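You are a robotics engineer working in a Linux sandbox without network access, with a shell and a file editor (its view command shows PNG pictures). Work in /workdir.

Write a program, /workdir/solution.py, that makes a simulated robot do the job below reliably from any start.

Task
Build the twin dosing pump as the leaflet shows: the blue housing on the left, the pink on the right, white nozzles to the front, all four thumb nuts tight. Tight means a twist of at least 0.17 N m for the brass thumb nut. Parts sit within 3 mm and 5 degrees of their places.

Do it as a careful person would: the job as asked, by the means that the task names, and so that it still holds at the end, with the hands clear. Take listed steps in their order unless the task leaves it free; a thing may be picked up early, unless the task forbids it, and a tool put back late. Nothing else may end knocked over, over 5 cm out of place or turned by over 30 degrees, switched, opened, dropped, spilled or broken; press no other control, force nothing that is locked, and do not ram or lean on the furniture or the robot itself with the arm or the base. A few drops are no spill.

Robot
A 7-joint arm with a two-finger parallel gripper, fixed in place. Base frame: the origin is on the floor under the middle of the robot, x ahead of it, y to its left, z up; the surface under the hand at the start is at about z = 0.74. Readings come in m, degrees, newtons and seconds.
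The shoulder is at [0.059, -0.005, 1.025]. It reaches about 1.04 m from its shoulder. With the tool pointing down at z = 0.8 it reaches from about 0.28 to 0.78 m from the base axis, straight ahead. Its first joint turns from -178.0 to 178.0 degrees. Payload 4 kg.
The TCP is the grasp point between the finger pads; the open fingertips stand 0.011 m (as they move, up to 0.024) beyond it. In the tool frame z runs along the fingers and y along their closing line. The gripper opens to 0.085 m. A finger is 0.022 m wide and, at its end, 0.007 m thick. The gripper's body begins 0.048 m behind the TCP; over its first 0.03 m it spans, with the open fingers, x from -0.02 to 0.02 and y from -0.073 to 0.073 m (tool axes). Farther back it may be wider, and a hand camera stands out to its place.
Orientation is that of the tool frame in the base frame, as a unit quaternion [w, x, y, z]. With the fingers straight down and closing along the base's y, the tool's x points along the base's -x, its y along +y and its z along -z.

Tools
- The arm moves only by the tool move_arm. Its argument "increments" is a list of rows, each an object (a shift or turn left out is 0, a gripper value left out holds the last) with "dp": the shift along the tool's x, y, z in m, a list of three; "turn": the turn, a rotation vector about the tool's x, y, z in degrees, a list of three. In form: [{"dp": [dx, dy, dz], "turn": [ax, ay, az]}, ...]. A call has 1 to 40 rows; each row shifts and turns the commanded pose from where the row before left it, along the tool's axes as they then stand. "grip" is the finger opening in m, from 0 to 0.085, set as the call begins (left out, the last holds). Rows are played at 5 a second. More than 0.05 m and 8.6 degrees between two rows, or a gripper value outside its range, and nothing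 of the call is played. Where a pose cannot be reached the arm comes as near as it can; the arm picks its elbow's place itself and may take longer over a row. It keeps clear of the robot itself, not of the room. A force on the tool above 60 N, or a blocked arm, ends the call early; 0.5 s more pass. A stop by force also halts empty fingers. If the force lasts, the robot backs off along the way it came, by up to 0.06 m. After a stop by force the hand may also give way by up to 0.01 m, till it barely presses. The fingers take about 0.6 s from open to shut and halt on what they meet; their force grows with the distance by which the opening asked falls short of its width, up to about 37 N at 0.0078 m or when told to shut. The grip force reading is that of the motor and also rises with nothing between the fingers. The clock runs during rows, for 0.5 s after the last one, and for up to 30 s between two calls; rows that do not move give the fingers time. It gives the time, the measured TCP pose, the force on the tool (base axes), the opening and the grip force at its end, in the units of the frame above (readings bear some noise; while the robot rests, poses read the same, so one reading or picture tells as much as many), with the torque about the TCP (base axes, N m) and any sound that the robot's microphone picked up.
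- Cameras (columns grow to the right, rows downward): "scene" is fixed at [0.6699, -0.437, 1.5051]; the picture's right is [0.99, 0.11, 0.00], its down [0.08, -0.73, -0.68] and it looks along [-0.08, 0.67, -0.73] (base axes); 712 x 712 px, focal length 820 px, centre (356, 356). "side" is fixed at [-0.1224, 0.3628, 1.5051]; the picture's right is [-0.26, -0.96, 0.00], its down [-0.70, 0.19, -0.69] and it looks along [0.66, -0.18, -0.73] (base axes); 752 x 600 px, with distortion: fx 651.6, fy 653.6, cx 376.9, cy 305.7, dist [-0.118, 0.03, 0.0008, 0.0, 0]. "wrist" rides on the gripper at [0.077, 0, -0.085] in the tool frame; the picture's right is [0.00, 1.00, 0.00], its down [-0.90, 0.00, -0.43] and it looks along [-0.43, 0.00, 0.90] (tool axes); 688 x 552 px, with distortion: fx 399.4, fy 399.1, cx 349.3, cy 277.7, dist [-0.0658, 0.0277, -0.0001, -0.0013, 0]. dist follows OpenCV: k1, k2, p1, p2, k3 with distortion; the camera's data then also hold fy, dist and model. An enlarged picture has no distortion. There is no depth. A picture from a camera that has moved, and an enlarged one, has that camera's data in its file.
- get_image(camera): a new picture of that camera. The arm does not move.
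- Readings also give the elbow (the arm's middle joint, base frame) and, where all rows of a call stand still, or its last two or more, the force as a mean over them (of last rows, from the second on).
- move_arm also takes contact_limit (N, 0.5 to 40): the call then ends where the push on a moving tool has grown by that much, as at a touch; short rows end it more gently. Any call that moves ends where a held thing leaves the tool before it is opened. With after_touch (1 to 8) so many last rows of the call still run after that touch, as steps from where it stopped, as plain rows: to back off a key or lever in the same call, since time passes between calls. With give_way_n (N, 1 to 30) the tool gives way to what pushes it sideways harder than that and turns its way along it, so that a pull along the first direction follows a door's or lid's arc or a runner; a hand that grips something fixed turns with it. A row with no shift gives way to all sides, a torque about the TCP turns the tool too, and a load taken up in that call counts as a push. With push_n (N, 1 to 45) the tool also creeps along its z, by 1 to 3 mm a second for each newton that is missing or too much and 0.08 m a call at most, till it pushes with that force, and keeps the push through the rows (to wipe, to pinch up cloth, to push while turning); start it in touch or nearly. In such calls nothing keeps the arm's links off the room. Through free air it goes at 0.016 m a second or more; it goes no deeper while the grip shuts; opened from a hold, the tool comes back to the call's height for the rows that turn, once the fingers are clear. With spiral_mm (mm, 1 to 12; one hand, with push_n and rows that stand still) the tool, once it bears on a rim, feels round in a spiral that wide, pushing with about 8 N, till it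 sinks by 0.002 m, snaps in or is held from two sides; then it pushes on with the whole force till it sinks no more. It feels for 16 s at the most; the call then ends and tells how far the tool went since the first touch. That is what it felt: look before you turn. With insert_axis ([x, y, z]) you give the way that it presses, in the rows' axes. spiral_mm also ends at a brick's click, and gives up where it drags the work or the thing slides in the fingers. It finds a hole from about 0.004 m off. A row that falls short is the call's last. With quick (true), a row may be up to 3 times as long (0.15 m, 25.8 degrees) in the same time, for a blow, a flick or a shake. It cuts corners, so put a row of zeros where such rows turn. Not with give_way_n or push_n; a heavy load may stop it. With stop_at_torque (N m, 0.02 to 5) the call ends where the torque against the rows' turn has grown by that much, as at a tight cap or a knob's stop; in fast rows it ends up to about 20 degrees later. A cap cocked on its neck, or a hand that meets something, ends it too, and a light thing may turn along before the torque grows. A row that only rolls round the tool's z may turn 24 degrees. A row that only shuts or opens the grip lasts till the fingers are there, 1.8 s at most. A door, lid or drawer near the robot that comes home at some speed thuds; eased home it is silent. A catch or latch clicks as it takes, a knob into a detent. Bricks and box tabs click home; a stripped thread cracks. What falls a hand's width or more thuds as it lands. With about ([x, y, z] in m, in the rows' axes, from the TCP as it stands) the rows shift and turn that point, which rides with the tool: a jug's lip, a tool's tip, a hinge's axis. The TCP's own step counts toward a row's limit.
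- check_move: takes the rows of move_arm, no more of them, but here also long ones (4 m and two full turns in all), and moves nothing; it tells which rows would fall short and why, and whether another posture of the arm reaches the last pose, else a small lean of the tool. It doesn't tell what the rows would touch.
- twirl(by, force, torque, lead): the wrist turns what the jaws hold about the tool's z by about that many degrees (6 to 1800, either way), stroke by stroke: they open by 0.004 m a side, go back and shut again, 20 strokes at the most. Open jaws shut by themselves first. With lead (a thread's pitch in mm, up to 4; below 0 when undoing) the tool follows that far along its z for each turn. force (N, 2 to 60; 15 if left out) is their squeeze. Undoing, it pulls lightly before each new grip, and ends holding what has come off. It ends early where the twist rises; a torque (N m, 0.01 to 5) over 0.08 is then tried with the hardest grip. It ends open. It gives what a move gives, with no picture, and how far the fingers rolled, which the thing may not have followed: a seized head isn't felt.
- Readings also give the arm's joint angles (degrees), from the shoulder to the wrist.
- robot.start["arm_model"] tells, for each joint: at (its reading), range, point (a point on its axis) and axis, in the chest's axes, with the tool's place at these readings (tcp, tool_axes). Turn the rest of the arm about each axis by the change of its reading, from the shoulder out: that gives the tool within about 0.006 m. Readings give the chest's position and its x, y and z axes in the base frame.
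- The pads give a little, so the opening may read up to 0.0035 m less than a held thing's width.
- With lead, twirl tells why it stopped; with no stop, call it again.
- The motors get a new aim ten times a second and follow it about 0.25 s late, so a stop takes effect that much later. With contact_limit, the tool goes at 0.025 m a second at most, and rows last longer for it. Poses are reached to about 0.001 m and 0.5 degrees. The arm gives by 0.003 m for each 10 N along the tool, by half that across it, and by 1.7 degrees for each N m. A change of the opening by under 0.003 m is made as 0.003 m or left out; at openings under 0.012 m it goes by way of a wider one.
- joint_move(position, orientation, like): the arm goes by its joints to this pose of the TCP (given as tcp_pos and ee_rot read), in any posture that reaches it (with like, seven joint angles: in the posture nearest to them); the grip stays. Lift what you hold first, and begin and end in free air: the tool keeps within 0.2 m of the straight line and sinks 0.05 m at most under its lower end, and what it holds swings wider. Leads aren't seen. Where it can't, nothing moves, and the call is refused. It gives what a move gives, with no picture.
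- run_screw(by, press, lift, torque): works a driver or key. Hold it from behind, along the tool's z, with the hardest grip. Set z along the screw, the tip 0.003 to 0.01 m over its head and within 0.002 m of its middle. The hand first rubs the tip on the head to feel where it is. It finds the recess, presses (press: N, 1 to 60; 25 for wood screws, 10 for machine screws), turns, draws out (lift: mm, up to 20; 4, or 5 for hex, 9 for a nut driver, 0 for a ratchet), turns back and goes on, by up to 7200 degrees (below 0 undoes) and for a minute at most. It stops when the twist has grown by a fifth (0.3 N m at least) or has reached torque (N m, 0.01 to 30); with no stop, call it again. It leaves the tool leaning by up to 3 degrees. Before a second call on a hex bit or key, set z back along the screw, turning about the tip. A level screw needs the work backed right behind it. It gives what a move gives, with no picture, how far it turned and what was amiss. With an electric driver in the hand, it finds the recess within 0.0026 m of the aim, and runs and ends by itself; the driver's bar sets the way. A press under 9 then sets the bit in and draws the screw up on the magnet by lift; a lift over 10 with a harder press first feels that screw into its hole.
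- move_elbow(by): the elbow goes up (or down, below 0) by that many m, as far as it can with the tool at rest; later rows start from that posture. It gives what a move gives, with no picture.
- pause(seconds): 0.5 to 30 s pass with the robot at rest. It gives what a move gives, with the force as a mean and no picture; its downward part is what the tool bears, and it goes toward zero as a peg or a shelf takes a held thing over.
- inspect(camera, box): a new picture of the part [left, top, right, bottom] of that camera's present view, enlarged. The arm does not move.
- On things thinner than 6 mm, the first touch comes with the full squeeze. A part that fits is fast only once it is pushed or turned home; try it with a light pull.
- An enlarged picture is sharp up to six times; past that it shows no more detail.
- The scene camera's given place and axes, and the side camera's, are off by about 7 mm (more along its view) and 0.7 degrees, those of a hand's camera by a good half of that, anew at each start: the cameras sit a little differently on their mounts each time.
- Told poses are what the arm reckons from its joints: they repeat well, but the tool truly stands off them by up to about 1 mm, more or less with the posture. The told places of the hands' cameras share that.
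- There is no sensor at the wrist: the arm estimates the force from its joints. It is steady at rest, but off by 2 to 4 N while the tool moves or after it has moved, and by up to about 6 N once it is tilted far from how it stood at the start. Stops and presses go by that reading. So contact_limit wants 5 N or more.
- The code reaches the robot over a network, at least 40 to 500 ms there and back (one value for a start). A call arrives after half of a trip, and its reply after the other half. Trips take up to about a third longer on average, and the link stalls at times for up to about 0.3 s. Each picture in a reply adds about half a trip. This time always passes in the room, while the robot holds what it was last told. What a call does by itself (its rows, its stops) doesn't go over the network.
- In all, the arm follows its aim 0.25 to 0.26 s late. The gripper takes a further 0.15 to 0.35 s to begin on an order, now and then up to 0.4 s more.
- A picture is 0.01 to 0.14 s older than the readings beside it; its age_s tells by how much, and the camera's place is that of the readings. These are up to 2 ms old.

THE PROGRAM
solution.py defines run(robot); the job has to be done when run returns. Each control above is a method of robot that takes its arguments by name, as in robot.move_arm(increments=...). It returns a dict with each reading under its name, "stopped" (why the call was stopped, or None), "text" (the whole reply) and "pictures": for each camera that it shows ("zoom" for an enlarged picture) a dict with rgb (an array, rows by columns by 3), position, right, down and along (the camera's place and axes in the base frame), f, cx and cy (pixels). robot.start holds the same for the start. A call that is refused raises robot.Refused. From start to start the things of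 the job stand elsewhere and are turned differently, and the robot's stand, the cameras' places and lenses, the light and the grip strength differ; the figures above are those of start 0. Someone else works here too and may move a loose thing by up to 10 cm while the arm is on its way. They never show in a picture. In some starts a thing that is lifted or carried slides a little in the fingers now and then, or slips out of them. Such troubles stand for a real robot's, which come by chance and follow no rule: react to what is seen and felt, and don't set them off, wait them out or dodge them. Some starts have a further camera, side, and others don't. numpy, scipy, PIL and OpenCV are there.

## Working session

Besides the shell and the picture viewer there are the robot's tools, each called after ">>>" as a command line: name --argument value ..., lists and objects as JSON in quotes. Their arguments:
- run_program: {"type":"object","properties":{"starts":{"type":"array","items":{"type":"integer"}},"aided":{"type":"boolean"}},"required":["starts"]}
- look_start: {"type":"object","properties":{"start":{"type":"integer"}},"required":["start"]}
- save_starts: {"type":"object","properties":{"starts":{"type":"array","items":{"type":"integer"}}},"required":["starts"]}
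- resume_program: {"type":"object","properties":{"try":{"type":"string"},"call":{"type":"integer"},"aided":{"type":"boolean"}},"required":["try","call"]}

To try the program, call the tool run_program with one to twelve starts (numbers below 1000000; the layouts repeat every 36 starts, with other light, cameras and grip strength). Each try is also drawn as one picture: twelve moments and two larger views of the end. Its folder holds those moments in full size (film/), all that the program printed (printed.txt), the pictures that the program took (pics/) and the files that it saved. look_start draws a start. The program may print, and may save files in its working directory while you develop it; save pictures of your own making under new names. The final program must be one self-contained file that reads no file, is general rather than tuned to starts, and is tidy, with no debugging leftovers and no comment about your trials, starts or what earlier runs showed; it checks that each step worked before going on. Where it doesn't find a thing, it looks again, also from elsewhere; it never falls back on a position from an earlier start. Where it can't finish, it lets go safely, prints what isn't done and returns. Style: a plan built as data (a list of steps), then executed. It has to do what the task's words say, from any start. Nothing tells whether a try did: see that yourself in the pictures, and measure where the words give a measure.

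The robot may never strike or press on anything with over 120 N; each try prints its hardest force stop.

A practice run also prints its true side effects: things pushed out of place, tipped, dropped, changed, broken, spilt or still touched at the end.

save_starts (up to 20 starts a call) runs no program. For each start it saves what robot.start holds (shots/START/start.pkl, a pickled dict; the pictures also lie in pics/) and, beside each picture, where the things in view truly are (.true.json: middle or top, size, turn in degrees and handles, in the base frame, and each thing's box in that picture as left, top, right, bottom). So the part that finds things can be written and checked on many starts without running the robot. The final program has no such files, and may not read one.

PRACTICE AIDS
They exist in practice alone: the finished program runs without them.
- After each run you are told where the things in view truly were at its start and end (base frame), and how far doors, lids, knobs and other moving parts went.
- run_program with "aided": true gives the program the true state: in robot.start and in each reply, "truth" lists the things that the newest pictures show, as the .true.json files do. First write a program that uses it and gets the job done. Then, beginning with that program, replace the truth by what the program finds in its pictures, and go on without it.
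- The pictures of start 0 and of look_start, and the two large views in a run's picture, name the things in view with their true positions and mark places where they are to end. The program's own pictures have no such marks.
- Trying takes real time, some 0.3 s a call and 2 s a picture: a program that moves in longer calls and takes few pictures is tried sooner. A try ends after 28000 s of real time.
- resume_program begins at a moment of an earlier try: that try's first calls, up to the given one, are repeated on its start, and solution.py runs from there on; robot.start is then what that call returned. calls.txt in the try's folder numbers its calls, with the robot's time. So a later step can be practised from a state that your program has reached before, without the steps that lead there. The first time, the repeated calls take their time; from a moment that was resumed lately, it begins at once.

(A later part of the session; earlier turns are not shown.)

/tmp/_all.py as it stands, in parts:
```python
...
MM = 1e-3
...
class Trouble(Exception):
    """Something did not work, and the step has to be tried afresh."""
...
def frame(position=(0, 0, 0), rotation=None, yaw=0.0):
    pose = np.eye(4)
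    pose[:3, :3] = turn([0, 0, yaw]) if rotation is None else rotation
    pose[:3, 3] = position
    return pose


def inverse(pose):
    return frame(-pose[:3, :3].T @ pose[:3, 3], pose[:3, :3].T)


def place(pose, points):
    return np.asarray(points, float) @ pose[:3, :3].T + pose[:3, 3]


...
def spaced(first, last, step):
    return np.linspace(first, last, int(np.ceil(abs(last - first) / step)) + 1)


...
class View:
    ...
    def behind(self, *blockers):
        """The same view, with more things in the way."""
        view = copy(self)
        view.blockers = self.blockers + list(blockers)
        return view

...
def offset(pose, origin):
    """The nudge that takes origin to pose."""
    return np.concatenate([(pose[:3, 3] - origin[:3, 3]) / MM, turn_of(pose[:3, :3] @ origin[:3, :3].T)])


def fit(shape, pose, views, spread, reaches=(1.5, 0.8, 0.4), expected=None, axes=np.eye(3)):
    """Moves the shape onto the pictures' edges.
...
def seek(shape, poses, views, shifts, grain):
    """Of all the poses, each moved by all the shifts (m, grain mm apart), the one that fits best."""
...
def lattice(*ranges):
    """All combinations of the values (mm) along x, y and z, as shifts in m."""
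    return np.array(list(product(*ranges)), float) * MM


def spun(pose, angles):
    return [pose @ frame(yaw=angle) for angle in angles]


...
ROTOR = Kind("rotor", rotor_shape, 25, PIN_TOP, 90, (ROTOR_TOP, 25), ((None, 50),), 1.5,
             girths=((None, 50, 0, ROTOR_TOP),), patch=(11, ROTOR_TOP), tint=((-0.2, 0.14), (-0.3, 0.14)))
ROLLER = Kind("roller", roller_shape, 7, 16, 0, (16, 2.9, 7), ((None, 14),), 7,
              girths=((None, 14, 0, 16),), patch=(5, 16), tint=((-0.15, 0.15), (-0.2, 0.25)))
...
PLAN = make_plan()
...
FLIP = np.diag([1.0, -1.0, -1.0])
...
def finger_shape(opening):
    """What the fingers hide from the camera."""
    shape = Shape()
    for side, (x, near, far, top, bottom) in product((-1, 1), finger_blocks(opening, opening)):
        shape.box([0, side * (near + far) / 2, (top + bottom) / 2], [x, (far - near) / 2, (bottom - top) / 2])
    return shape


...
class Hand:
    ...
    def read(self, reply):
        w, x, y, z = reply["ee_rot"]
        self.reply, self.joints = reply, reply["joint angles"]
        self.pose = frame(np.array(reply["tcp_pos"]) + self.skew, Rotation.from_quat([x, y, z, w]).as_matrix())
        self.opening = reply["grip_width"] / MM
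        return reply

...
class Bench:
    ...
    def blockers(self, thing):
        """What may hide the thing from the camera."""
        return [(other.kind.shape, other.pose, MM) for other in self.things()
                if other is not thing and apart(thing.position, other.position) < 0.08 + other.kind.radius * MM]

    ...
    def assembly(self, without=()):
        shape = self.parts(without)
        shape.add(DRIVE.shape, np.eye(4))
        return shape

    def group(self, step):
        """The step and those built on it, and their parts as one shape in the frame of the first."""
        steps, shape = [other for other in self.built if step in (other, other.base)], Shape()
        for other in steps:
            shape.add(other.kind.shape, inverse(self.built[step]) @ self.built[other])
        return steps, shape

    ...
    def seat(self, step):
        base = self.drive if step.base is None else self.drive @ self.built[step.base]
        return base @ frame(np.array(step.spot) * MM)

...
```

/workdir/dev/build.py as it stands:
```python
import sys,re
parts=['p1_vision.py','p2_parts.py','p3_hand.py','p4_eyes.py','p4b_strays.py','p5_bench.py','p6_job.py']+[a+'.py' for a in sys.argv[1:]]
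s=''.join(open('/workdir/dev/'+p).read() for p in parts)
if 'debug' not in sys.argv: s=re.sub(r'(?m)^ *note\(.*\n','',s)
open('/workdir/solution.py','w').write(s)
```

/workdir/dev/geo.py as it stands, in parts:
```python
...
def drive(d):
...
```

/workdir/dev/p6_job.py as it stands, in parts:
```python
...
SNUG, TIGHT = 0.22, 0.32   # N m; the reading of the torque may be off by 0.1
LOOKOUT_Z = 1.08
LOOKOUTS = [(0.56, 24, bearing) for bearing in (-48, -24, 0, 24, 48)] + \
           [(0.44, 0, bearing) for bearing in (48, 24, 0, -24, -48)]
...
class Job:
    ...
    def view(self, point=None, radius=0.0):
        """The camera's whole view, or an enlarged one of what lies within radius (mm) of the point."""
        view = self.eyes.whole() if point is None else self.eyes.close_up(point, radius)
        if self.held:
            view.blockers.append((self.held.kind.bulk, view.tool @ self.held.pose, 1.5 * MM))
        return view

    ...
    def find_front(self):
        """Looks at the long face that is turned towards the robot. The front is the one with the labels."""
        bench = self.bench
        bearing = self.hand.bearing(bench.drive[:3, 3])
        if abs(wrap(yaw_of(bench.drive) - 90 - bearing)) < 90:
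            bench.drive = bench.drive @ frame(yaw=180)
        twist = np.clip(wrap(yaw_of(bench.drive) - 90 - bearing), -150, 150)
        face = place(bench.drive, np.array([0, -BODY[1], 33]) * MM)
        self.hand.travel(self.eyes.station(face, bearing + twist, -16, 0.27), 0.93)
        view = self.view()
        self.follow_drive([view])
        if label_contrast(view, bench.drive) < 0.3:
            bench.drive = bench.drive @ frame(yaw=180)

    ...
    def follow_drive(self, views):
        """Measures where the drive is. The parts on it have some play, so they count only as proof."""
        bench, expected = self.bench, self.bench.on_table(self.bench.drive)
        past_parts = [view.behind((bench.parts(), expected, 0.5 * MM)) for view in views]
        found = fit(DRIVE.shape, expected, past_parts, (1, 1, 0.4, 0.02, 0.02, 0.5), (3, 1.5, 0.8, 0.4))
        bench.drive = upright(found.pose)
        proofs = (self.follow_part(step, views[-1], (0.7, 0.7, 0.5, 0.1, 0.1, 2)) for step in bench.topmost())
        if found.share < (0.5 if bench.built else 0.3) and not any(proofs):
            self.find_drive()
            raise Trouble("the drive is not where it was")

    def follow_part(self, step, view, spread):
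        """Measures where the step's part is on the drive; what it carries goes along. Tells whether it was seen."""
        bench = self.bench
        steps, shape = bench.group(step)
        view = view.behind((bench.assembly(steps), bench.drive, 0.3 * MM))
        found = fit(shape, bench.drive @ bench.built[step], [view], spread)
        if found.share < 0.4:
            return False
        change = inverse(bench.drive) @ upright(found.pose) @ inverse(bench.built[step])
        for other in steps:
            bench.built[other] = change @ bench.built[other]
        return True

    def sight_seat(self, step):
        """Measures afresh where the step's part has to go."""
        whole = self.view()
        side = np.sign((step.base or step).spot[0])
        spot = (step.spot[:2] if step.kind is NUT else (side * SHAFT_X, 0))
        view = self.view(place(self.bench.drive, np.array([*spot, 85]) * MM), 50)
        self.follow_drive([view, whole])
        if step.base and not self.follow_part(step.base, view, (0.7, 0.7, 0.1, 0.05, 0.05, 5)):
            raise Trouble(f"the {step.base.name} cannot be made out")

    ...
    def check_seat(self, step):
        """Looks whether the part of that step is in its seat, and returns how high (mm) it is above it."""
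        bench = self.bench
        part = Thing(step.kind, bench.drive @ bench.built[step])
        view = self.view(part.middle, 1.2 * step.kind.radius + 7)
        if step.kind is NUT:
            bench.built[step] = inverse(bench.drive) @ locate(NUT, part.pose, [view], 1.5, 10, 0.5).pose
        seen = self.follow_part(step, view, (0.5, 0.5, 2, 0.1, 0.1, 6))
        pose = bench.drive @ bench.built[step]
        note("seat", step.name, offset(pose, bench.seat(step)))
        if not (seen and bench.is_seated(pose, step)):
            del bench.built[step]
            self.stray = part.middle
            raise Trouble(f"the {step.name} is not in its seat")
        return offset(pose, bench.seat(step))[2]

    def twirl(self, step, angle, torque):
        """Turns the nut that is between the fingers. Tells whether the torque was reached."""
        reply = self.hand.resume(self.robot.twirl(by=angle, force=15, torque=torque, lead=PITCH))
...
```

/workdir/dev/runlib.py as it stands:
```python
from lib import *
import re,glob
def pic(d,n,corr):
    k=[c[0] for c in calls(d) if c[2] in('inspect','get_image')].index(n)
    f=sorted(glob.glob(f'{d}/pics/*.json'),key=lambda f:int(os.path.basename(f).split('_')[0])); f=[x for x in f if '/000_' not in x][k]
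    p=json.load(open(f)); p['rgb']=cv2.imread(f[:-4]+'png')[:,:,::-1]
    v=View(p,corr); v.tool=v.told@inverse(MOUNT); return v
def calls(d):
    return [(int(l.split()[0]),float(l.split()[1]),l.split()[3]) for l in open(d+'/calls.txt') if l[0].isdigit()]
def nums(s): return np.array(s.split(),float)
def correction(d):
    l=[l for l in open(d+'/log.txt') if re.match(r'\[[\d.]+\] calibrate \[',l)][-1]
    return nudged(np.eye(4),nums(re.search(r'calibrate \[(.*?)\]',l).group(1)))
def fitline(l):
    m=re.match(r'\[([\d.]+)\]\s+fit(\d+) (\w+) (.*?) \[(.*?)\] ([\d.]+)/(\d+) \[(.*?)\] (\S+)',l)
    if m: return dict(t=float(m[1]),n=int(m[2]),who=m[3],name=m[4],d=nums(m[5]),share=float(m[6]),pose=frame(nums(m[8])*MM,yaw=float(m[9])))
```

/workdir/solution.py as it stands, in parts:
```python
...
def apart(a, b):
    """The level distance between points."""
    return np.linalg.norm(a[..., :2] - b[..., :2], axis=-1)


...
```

View /workdir/runs/031_start127/film.png

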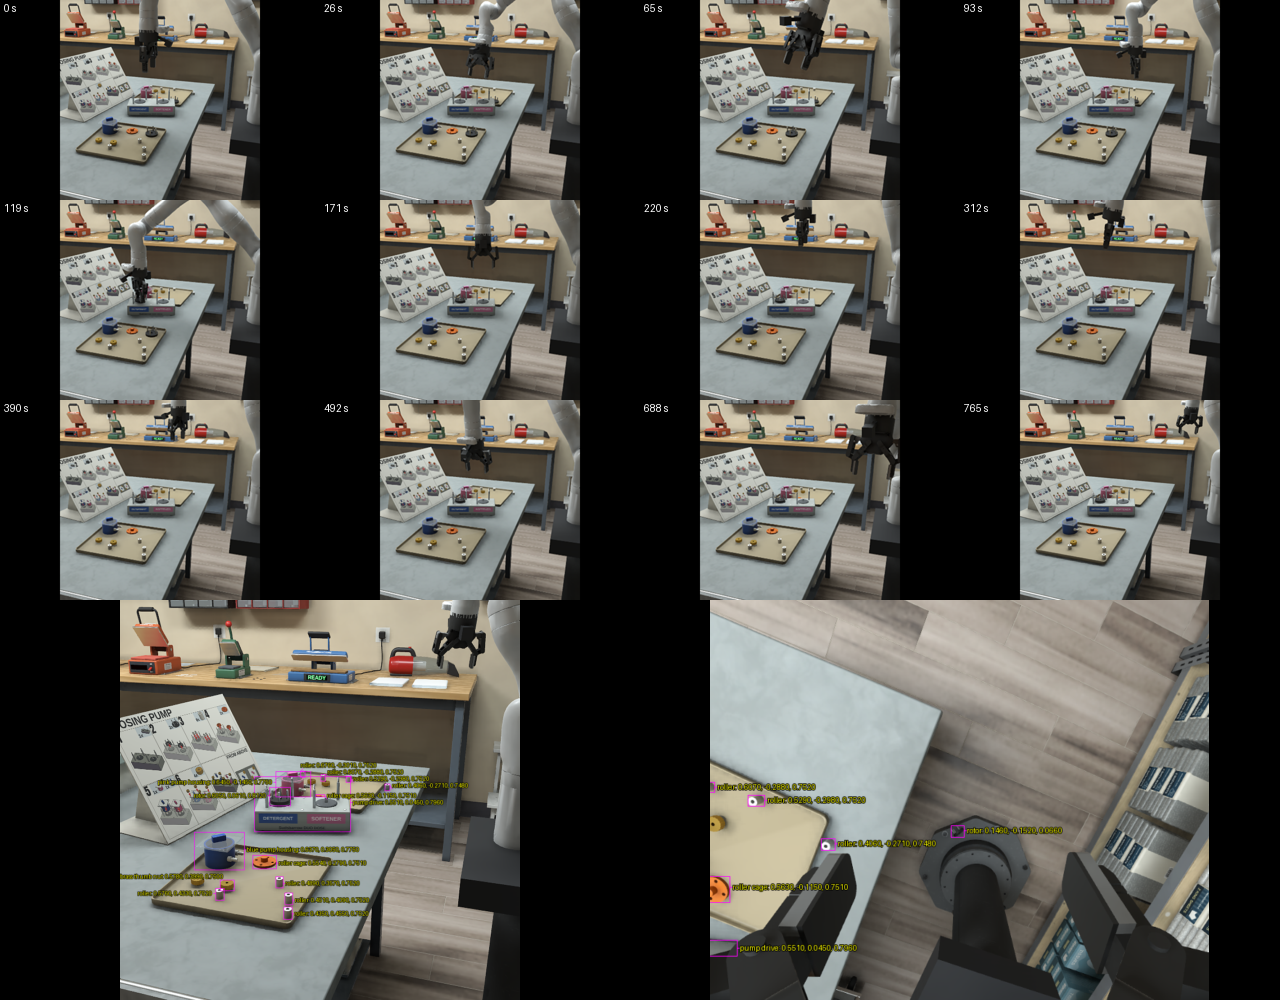

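```bash
cd /workdir/dev && mkdir -p bak32 && cp p*.py bak32/ && python3 - <<'E'
s=open('p6_job.py').read()
s=s.replace('''        found = fit(shape, bench.drive @ bench.built[step], [view], spread)
        if found.share < 0.4:
            return False
''','''        starts = [bench.drive @ bench.built[step]]
        if step.kind is ROTOR:
            # A push on one of its pins turns it within its play on the shaft.
            near = spaced(-1, 1, 0.5)
            starts.append(seek(shape, spun(starts[0], range(-14, 15, 2)), [view], lattice(near, near, [0]), 0.7))
        found = max((fit(shape, start, [view], spread) for start in starts), key=merit)
        if found.share < 0.4:
            return False
''')
s=s.replace('''        if step.base and not self.follow_part(step.base, view, (0.7, 0.7, 0.1, 0.05, 0.05, 5)):
''','''        if step.base and not self.follow_part(step.base, view, PLAY):
''')
s=s.replace('''        seen = self.follow_part(step, view, (0.5, 0.5, 2, 0.1, 0.1, 6))
        pose =''','''        seen = self.follow_part(step, view, SEAT_PLAY)
        if not seen and step.base:
            wider = self.view(place(bench.seat(step.base), ROTOR.middle), 40)
            seen = self.follow_part(step.base, wider, PLAY) and self.follow_part(step, view, SEAT_PLAY)
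        pose =''')
s=s.replace('''            raise Trouble(f"the {step.name} is not in its seat")
        return offset''','''            raise Trouble(f"the {step.name} is not in its seat")
        if step.kind is ROLLER:
            # It goes with its pin, however the rotor has turned.
            bench.built[step] = inverse(bench.drive) @ bench.seat(step)
        return offset''')
s=s.replace('''LOOKOUT_Z = 1.08
''','''PLAY, SEAT_PLAY = (0.7, 0.7, 0.1, 0.05, 0.05, 5), (0.5, 0.5, 2, 0.1, 0.1, 6)   # mm, then degrees
LOOKOUT_Z = 1.08
''')
open('p6_job.py','w').write(s)
E
diff bak32/p6_job.py p6_job.py
cat > t_spin.py <<'E'
from runlib import *
from multiprocessing import Pool
def go(d):
    corr=correction(d); L=open(d+'/log.txt').read().splitlines(); C=calls(d)
    F=[f for f in map(fitline,L) if f]
    done=[float(l[1:l.index(']')]) for l in L if ' DONE ' in l]
    out=[]
    for a,f in zip(F,F[1:]):
        if not(a['who']=='follow_drive' and f['who']=='follow_part' and a['t']==f['t']): continue
        n=sum(t<f['t'] for t in done)
        if not 2<=n<12: continue
        g=[c for c in C if c[2]=='get_image' and f['t']-.1<c[1]<f['t']+3][0]
        v=pic(d,g[0]+1,corr); v.blockers.append((finger_shape(14), v.tool, 1.2*MM))
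        st=PLAN[n]; row=[n,f['share']]
        v.blockers.append((st.kind.bulk, v.tool@frame([0,0,.0315],FLIP), 1.5*MM))
        for dy in (0,3,-7,11):
            j=Job.__new__(Job); j.bench=b=Bench(); b.drive=a['pose']
            for s in PLAN[:n]:
                b.built[s]=inverse(b.drive)@(f['pose']@frame(yaw=dy) if s is st.base else b.seat(s))
            t0=time.time(); ok=j.follow_part(st.base,v,PLAY); dt=time.time()-t0
            steps,shape=b.group(st.base)
            r=fit(shape,b.drive@b.built[st.base],[v.behind((b.assembly(steps),b.drive,0.3*MM))],PLAY)
            o=offset(b.drive@b.built[st.base],f['pose'])
            row+=[r.share,np.hypot(*o[:2]),o[5]]
        out.append(row+[dt])
    return np.array(out)
with Pool(2) as p:
    D=sorted(glob.glob('/workdir/runs/031_start*'))
    R=p.map(go,D)
print(R[0]); A=np.vstack([r for r in R[1:] if len(r)]); print(len(A)); print(np.percentile(A,[0,5,50,95,100],axis=0))
E
timeout 560 python3 t_spin.py
```

```text
6a7
> PLAY, SEAT_PLAY = (0.7, 0.7, 0.1, 0.05, 0.05, 5), (0.5, 0.5, 2, 0.1, 0.1, 6)   # mm, then degrees
304c305,310
<         found = fit(shape, bench.drive @ bench.built[step], [view], spread)
---
>         starts = [bench.drive @ bench.built[step]]
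>         if step.kind is ROTOR:
>             # A push on one of its pins turns it within its play on the shaft.
>             near = spaced(-1, 1, 0.5)
>             starts.append(seek(shape, spun(starts[0], range(-14, 15, 2)), [view], lattice(near, near, [0]), 0.7))
>         found = max((fit(shape, start, [view], spread) for start in starts), key=merit)
319c325
<         if step.base and not self.follow_part(step.base, view, (0.7, 0.7, 0.1, 0.05, 0.05, 5)):
---
>         if step.base and not self.follow_part(step.base, view, PLAY):
390c396,399
<         seen = self.follow_part(step, view, (0.5, 0.5, 2, 0.1, 0.1, 6))
---
>         seen = self.follow_part(step, view, SEAT_PLAY)
>         if not seen and step.base:
>             wider = self.view(place(bench.seat(step.base), ROTOR.middle), 40)
>             seen = self.follow_part(step.base, wider, PLAY) and self.follow_part(step, view, SEAT_PLAY)
396a406,408
>         if step.kind is ROLLER:
>             # It goes with its pin, however the rotor has turned.
>             bench.built[step] = inverse(bench.drive) @ bench.seat(step)
[[ 2.    0.76  0.76  0.07 -0.05  0.76  0.07 -0.05  0.76  0.07 -0.05  0.76  0.07 -0.05  0.06]
 [ 3.    0.8   0.66  0.08 -0.14  0.66  0.08 -0.14  0.66  0.08 -0.14  0.66  0.08 -0.14  0.07]
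 [ 4.    0.66  0.7   0.09 -0.9   0.7   0.09 -0.89  0.7   0.09 -0.94  0.71  0.09 -0.9   0.08]
 [ 5.    0.7   0.63  0.04 -0.67  0.62  0.08 -0.49  0.62  0.04 -0.7   0.62  0.04 -0.7   0.1 ]
 [ 6.    0.74  0.74  0.03 -0.02  0.74  0.03 -0.02  0.74  0.03 -0.02  0.74  0.03 -0.02  0.07]
 [ 7.    0.79  0.64  0.06  0.24  0.65  0.06  0.23  0.64  0.06  0.24  0.64  0.06  0.24  0.07]
 [ 8.    0.75  0.63  0.39  0.08  0.63  0.39  0.09  0.63  0.39  0.09  0.63  0.39  0.09  0.1 ]
 [ 9.    0.71  0.62  0.28 -0.07  0.61  0.26  0.08  0.6   0.36 -0.31  0.61  0.26  0.08  0.1 ]
 [10.    0.63  0.58  0.04 -0.67  0.58  0.03 -0.68  0.58  0.02 -1.18  0.58  0.03 -0.68  0.12]
 [11.    0.32  0.59  0.17  6.12  0.59  0.17  6.09  0.59  0.17  6.09  0.59  0.17  6.09  0.12]
 [11.    0.32  0.64  0.86  3.98  0.64  0.82  3.87  0.64  0.82  3.87  0.64  0.82  3.87  0.12]
 [11.    0.29  0.6   0.38  5.54  0.6   0.38  5.5   0.6   0.38  5.5   0.6   0.38  5.5   0.12]
 [11.    0.32  0.63  0.83  4.11  0.64  0.89  4.28  0.64  0.89  4.28  0.64  0.89  4.28  0.12]
 [11.    0.31  0.61  0.08  6.15  0.61  0.08  6.12  0.61  0.08  6.12  0.61  0.12  6.36  0.12]
 [11.    0.34  0.65  0.86  4.34  0.65  0.88  4.43  0.65  0.88  4.43  0.65  0.88  4.43  0.12]
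 [11.    0.31  0.61  0.12  6.24  0.61  0.13  6.26  0.61  0.13  6.26  0.61  0.15  6.4   0.12]
 [11.    0.34  0.64  0.87  3.81  0.63  0.84  3.75  0.63  0.84  3.75  0.63  0.84  3.75  0.13]]
100
[[ 2.    0.49  0.55  0.01 -1.04  0.55  0.01 -1.04  0.54  0.01 -1.04  0.54  0.01 -1.04  0.06]
 [ 2.    0.59  0.58  0.02 -0.55  0.58  0.02 -0.55  0.58  0.02 -0.55  0.58  0.02 -0.55  0.06]
 [ 6.5   0.75  0.73  0.1   0.    0.73  0.1   0.    0.73  0.1   0.    0.73  0.1   0.    0.09]
 [11.    0.86  0.85  0.36  0.78  0.85  0.36  0.79  0.85  0.36  0.78  0.85  0.36  0.78  0.12]
 [11.    0.9   0.87  0.5   1.25  0.86  0.5   1.25  0.87  0.5   1.25  0.87  0.5   1.25  0.12]]
```

```bash
cd /workdir/dev && python3 - <<'E'
s=open('p6_job.py').read()
s=s.replace('''        if step.kind is ROLLER:
            # It goes with its pin, however the rotor has turned.
''','''        if step.kind is ROLLER and apart(pose[:3, 3], bench.seat(step)[:3, 3]) > 0.7 * MM:
            # The rotor has turned. The roller is kept with its pin, so that the next look finds them together.
''')
open('p6_job.py','w').write(s)
E
sed -n 385,412p p6_job.py; cat p4b_strays.py; python3 build.py; cd ..; python3 -m pyflakes solution.py; awk 'length>120{print FILENAME": "FNR}' solution.py; grep -n "note(\|debug\|print(" solution.py; wc -l solution.py
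```

```text
            self.twirl(step, 150, SNUG)
        else:
            self.let_go()

    def check_seat(self, step):
        """Looks whether the part of that step is in its seat, and returns how high (mm) it is above it."""
        bench = self.bench
        part = Thing(step.kind, bench.drive @ bench.built[step])
        view = self.view(part.middle, 1.2 * step.kind.radius + 7)
        if step.kind is NUT:
            bench.built[step] = inverse(bench.drive) @ locate(NUT, part.pose, [view], 1.5, 10, 0.5).pose
        seen = self.follow_part(step, view, SEAT_PLAY)
        if not seen and step.base:
            wider = self.view(place(bench.seat(step.base), ROTOR.middle), 40)
            seen = self.follow_part(step.base, wider, PLAY) and self.follow_part(step, view, SEAT_PLAY)
        pose = bench.drive @ bench.built[step]
        note("seat", step.name, offset(pose, bench.seat(step)))
        if not (seen and bench.is_seated(pose, step)):
            del bench.built[step]
            self.stray = part.middle
            raise Trouble(f"the {step.name} is not in its seat")
        if step.kind is ROLLER and apart(pose[:3, 3], bench.seat(step)[:3, 3]) > 0.7 * MM:
            # The rotor has turned. The roller is kept with its pin, so that the next look finds them together.
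            bench.built[step] = inverse(bench.drive) @ bench.seat(step)
        return offset(pose, bench.seat(step))[2]

    def twirl(self, step, angle, torque):
        """Turns the nut that is between the fingers. Tells whether the torque was reached."""


# ---------------------------------------------------------------- parts that lie anyhow

TILE = 100.0
ATTITUDES = [turn([0, 0, 137.5 * i]) @ turn([0, np.degrees(np.arccos(1 - 2 * i / 199)), 0]) for i in range(200)]
Guess = namedtuple("Guess", "score pose spot")


def stray_guesses(view, kind, spot, half):
    """For each attitude, where the part fits best if it lies on the spot's level, within half (mm) of it."""
    eye, pixel, guesses = view.pose[:3, 3], MM / view.scale(spot), []
    step = max(kind.rings[-1] * MM / 9, pixel)
    border = int(1.5 * kind.extent / step)
    layout = Layout([view.blurred(0.35 * step / pixel)], spot, half * MM + border * step, spot[2], step)

    def cast(points):
        """Where the points appear on that level, as complex numbers about the spot."""
        return (eye - spot + (points - eye) * (spot[2] - eye[2]) / (points[:, 2:] - eye[2])) @ [1, 1j, 0]

    for axes in ATTITUDES:
        pose = frame(-axes @ kind.middle, axes)
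        nearer = -kind.shape.lowest(pose) / (eye[2] - spot[2])
        pose[:3, 3] += spot + nearer * (eye - spot)
        local_eye = place(inverse(pose), eye)
        rows = kind.core.samples(local_eye)
        rows = rows[~kind.core.hides(rows[:, :3], local_eye, -0.15 * MM)]
        points = cast(place(pose, rows[:, :3]))
        along = cast(place(pose, rows[:, :3] + 0.1 * MM * rows[:, 3:6])) - points
        points, along = (values[np.abs(along) > 0.02 * MM] for values in (points, along))
        normals = 1j * along / np.abs(along)
        # Each direction of edge gets the same say, or any straight line would pass for a disc seen edge on.
        alike = np.exp(3 * np.outer(normals ** 2, normals.conj() ** 2).real).sum(1)
        _, score, _, index = cv2.minMaxLoc(layout.response(points, normals, 1 / alike)[border:-border, border:-border])
        there = np.append(layout.corner + (np.array(index) + border) * step, spot[2])
        pose[:3, 3] += (there - spot) * (1 - nearer)
        guesses.append(Guess(score, pose, np.append(place(pose, kind.middle)[:2], spot[2])))
    return sorted(guesses, key=lambda guess: -guess.score)


def is_dark(view, pose, points):
    """Whether the view is dark enough there for a rotor, whose face shines only when it is seen squarely."""
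    ray = pose[:3, 3] - view.pose[:3, 3]
    slant = 1 - abs(pose[:3, 2] @ ray) / np.linalg.norm(ray)
    bright = np.log(np.percentile(view.rgb[::8, ::8], 75) + 8)
    return np.median(view.colours(place(pose, points))) < bright + 0.1 - min(2 * slant, 0.8)


def detect_strays(view, kind, spots):
    """Where the view may show the part lying, on the tiles round those spots; the likeliest first."""
    guesses = [guess for spot in spots for guess in stray_guesses(view, kind, spot, 0.56 * TILE)]
    inside, distinct = 0.9 * (kind.core.skin() - kind.middle) + kind.middle, []
    if kind is ROTOR:
        guesses = [guess for guess in guesses if is_dark(view, guess.pose, inside)]
    for guess in sorted(guesses, key=lambda guess: -guess.score):
        if guess.score > 0.35 and all(np.linalg.norm(guess.spot - other.spot) > 0.018 for other in distinct):
            distinct.append(guess)
    return [guess for guess in distinct if view.shows(place(guess.pose, kind.middle[None]))
            and np.mean(has_tint(kind, view.colours(place(guess.pose, inside)))) > 0.15]


def flipped(kind, pose):
    """The pose that has the part's main body in the same place, but the other way up."""
    return pose @ frame(sum(kind.core.cylinders[0][2:4]) * UP, FLIP)


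def fit_stray(kind, pose, views):
    reaches = [reach for reach in (4, 2.5) if reach < kind.radius / 4] + [1.5, 0.8, 0.4]
    return fit(kind.allround, pose, views, (6, 6, 6, 8, 8, 8), reaches)


def is_inverted(kind, found, view):
    """Whether a part that was taken to stand upright is a nut on its head, which looks much the same."""
    if kind is not NUT or found.share > 0.85:
        return False
    as_it_is, on_its_head = (fit_stray(kind, pose, [view]) for pose in (found.pose, flipped(kind, found.pose)))
    return merit(on_its_head) > merit(as_it_is)


def stray_fits(view, kind, spot):
    """The ways in which a part that lies at the spot explains an enlarged view, the best first."""
    poses, grain = [], kind.rings[-1] / 12
    for guess in stray_guesses(view, kind, spot, 6 + kind.radius / 2):
        if len(poses) < 8 and all(guess.pose[:3, 2] @ pose[:3, 2] < np.cos(np.radians(20)) for pose in poses):
            poses += [guess.pose, flipped(kind, guess.pose)]
    angles, near = np.arange(0, min(kind.period, 180) or 1, 5), lattice(*[(-grain, 0, grain)] * 2, [0])
    poses = [fit(kind.core, pose, [view], (6, 6, 6, 8, 8, 8), (3 * grain, 1.5 * grain)).pose for pose in poses]
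    fits = [fit_stray(kind, seek(kind.allround, spun(pose, angles), [view], near, grain), [view]) for pose in poses]
    return sorted(fits, key=merit, reverse=True)


def triangulate(kind, spot, views):
    """Fits to all the views, the best first. Each view offers some, and the others settle how far away they are."""
    fits = []
    for view in views:
        for found in stray_fits(view, kind, spot)[:3]:
            ray = found.pose[:3, 3] - view.pose[:3, 3]
            shifts = np.outer(spaced(-25, 25, 1) * MM, ray / np.linalg.norm(ray))
            fits.append(fit_stray(kind, seek(kind.allround, [found.pose], views, shifts, 1), views))
    fits.append(fit_stray(kind, flipped(kind, max(fits, key=merit).pose), views))
    return sorted(fits, key=merit, reverse=True)
2019:        print(f"Stopped: {trouble}. Not done:", ", ".join(step.name for step in left))
2023:        print(f"The hand is not clear: {trouble}.")
2023 solution.py
python3.13: No module named pyflakes
```

```bash
cd /workdir/dev && python3 build.py debug
```

```text
(no output)
```

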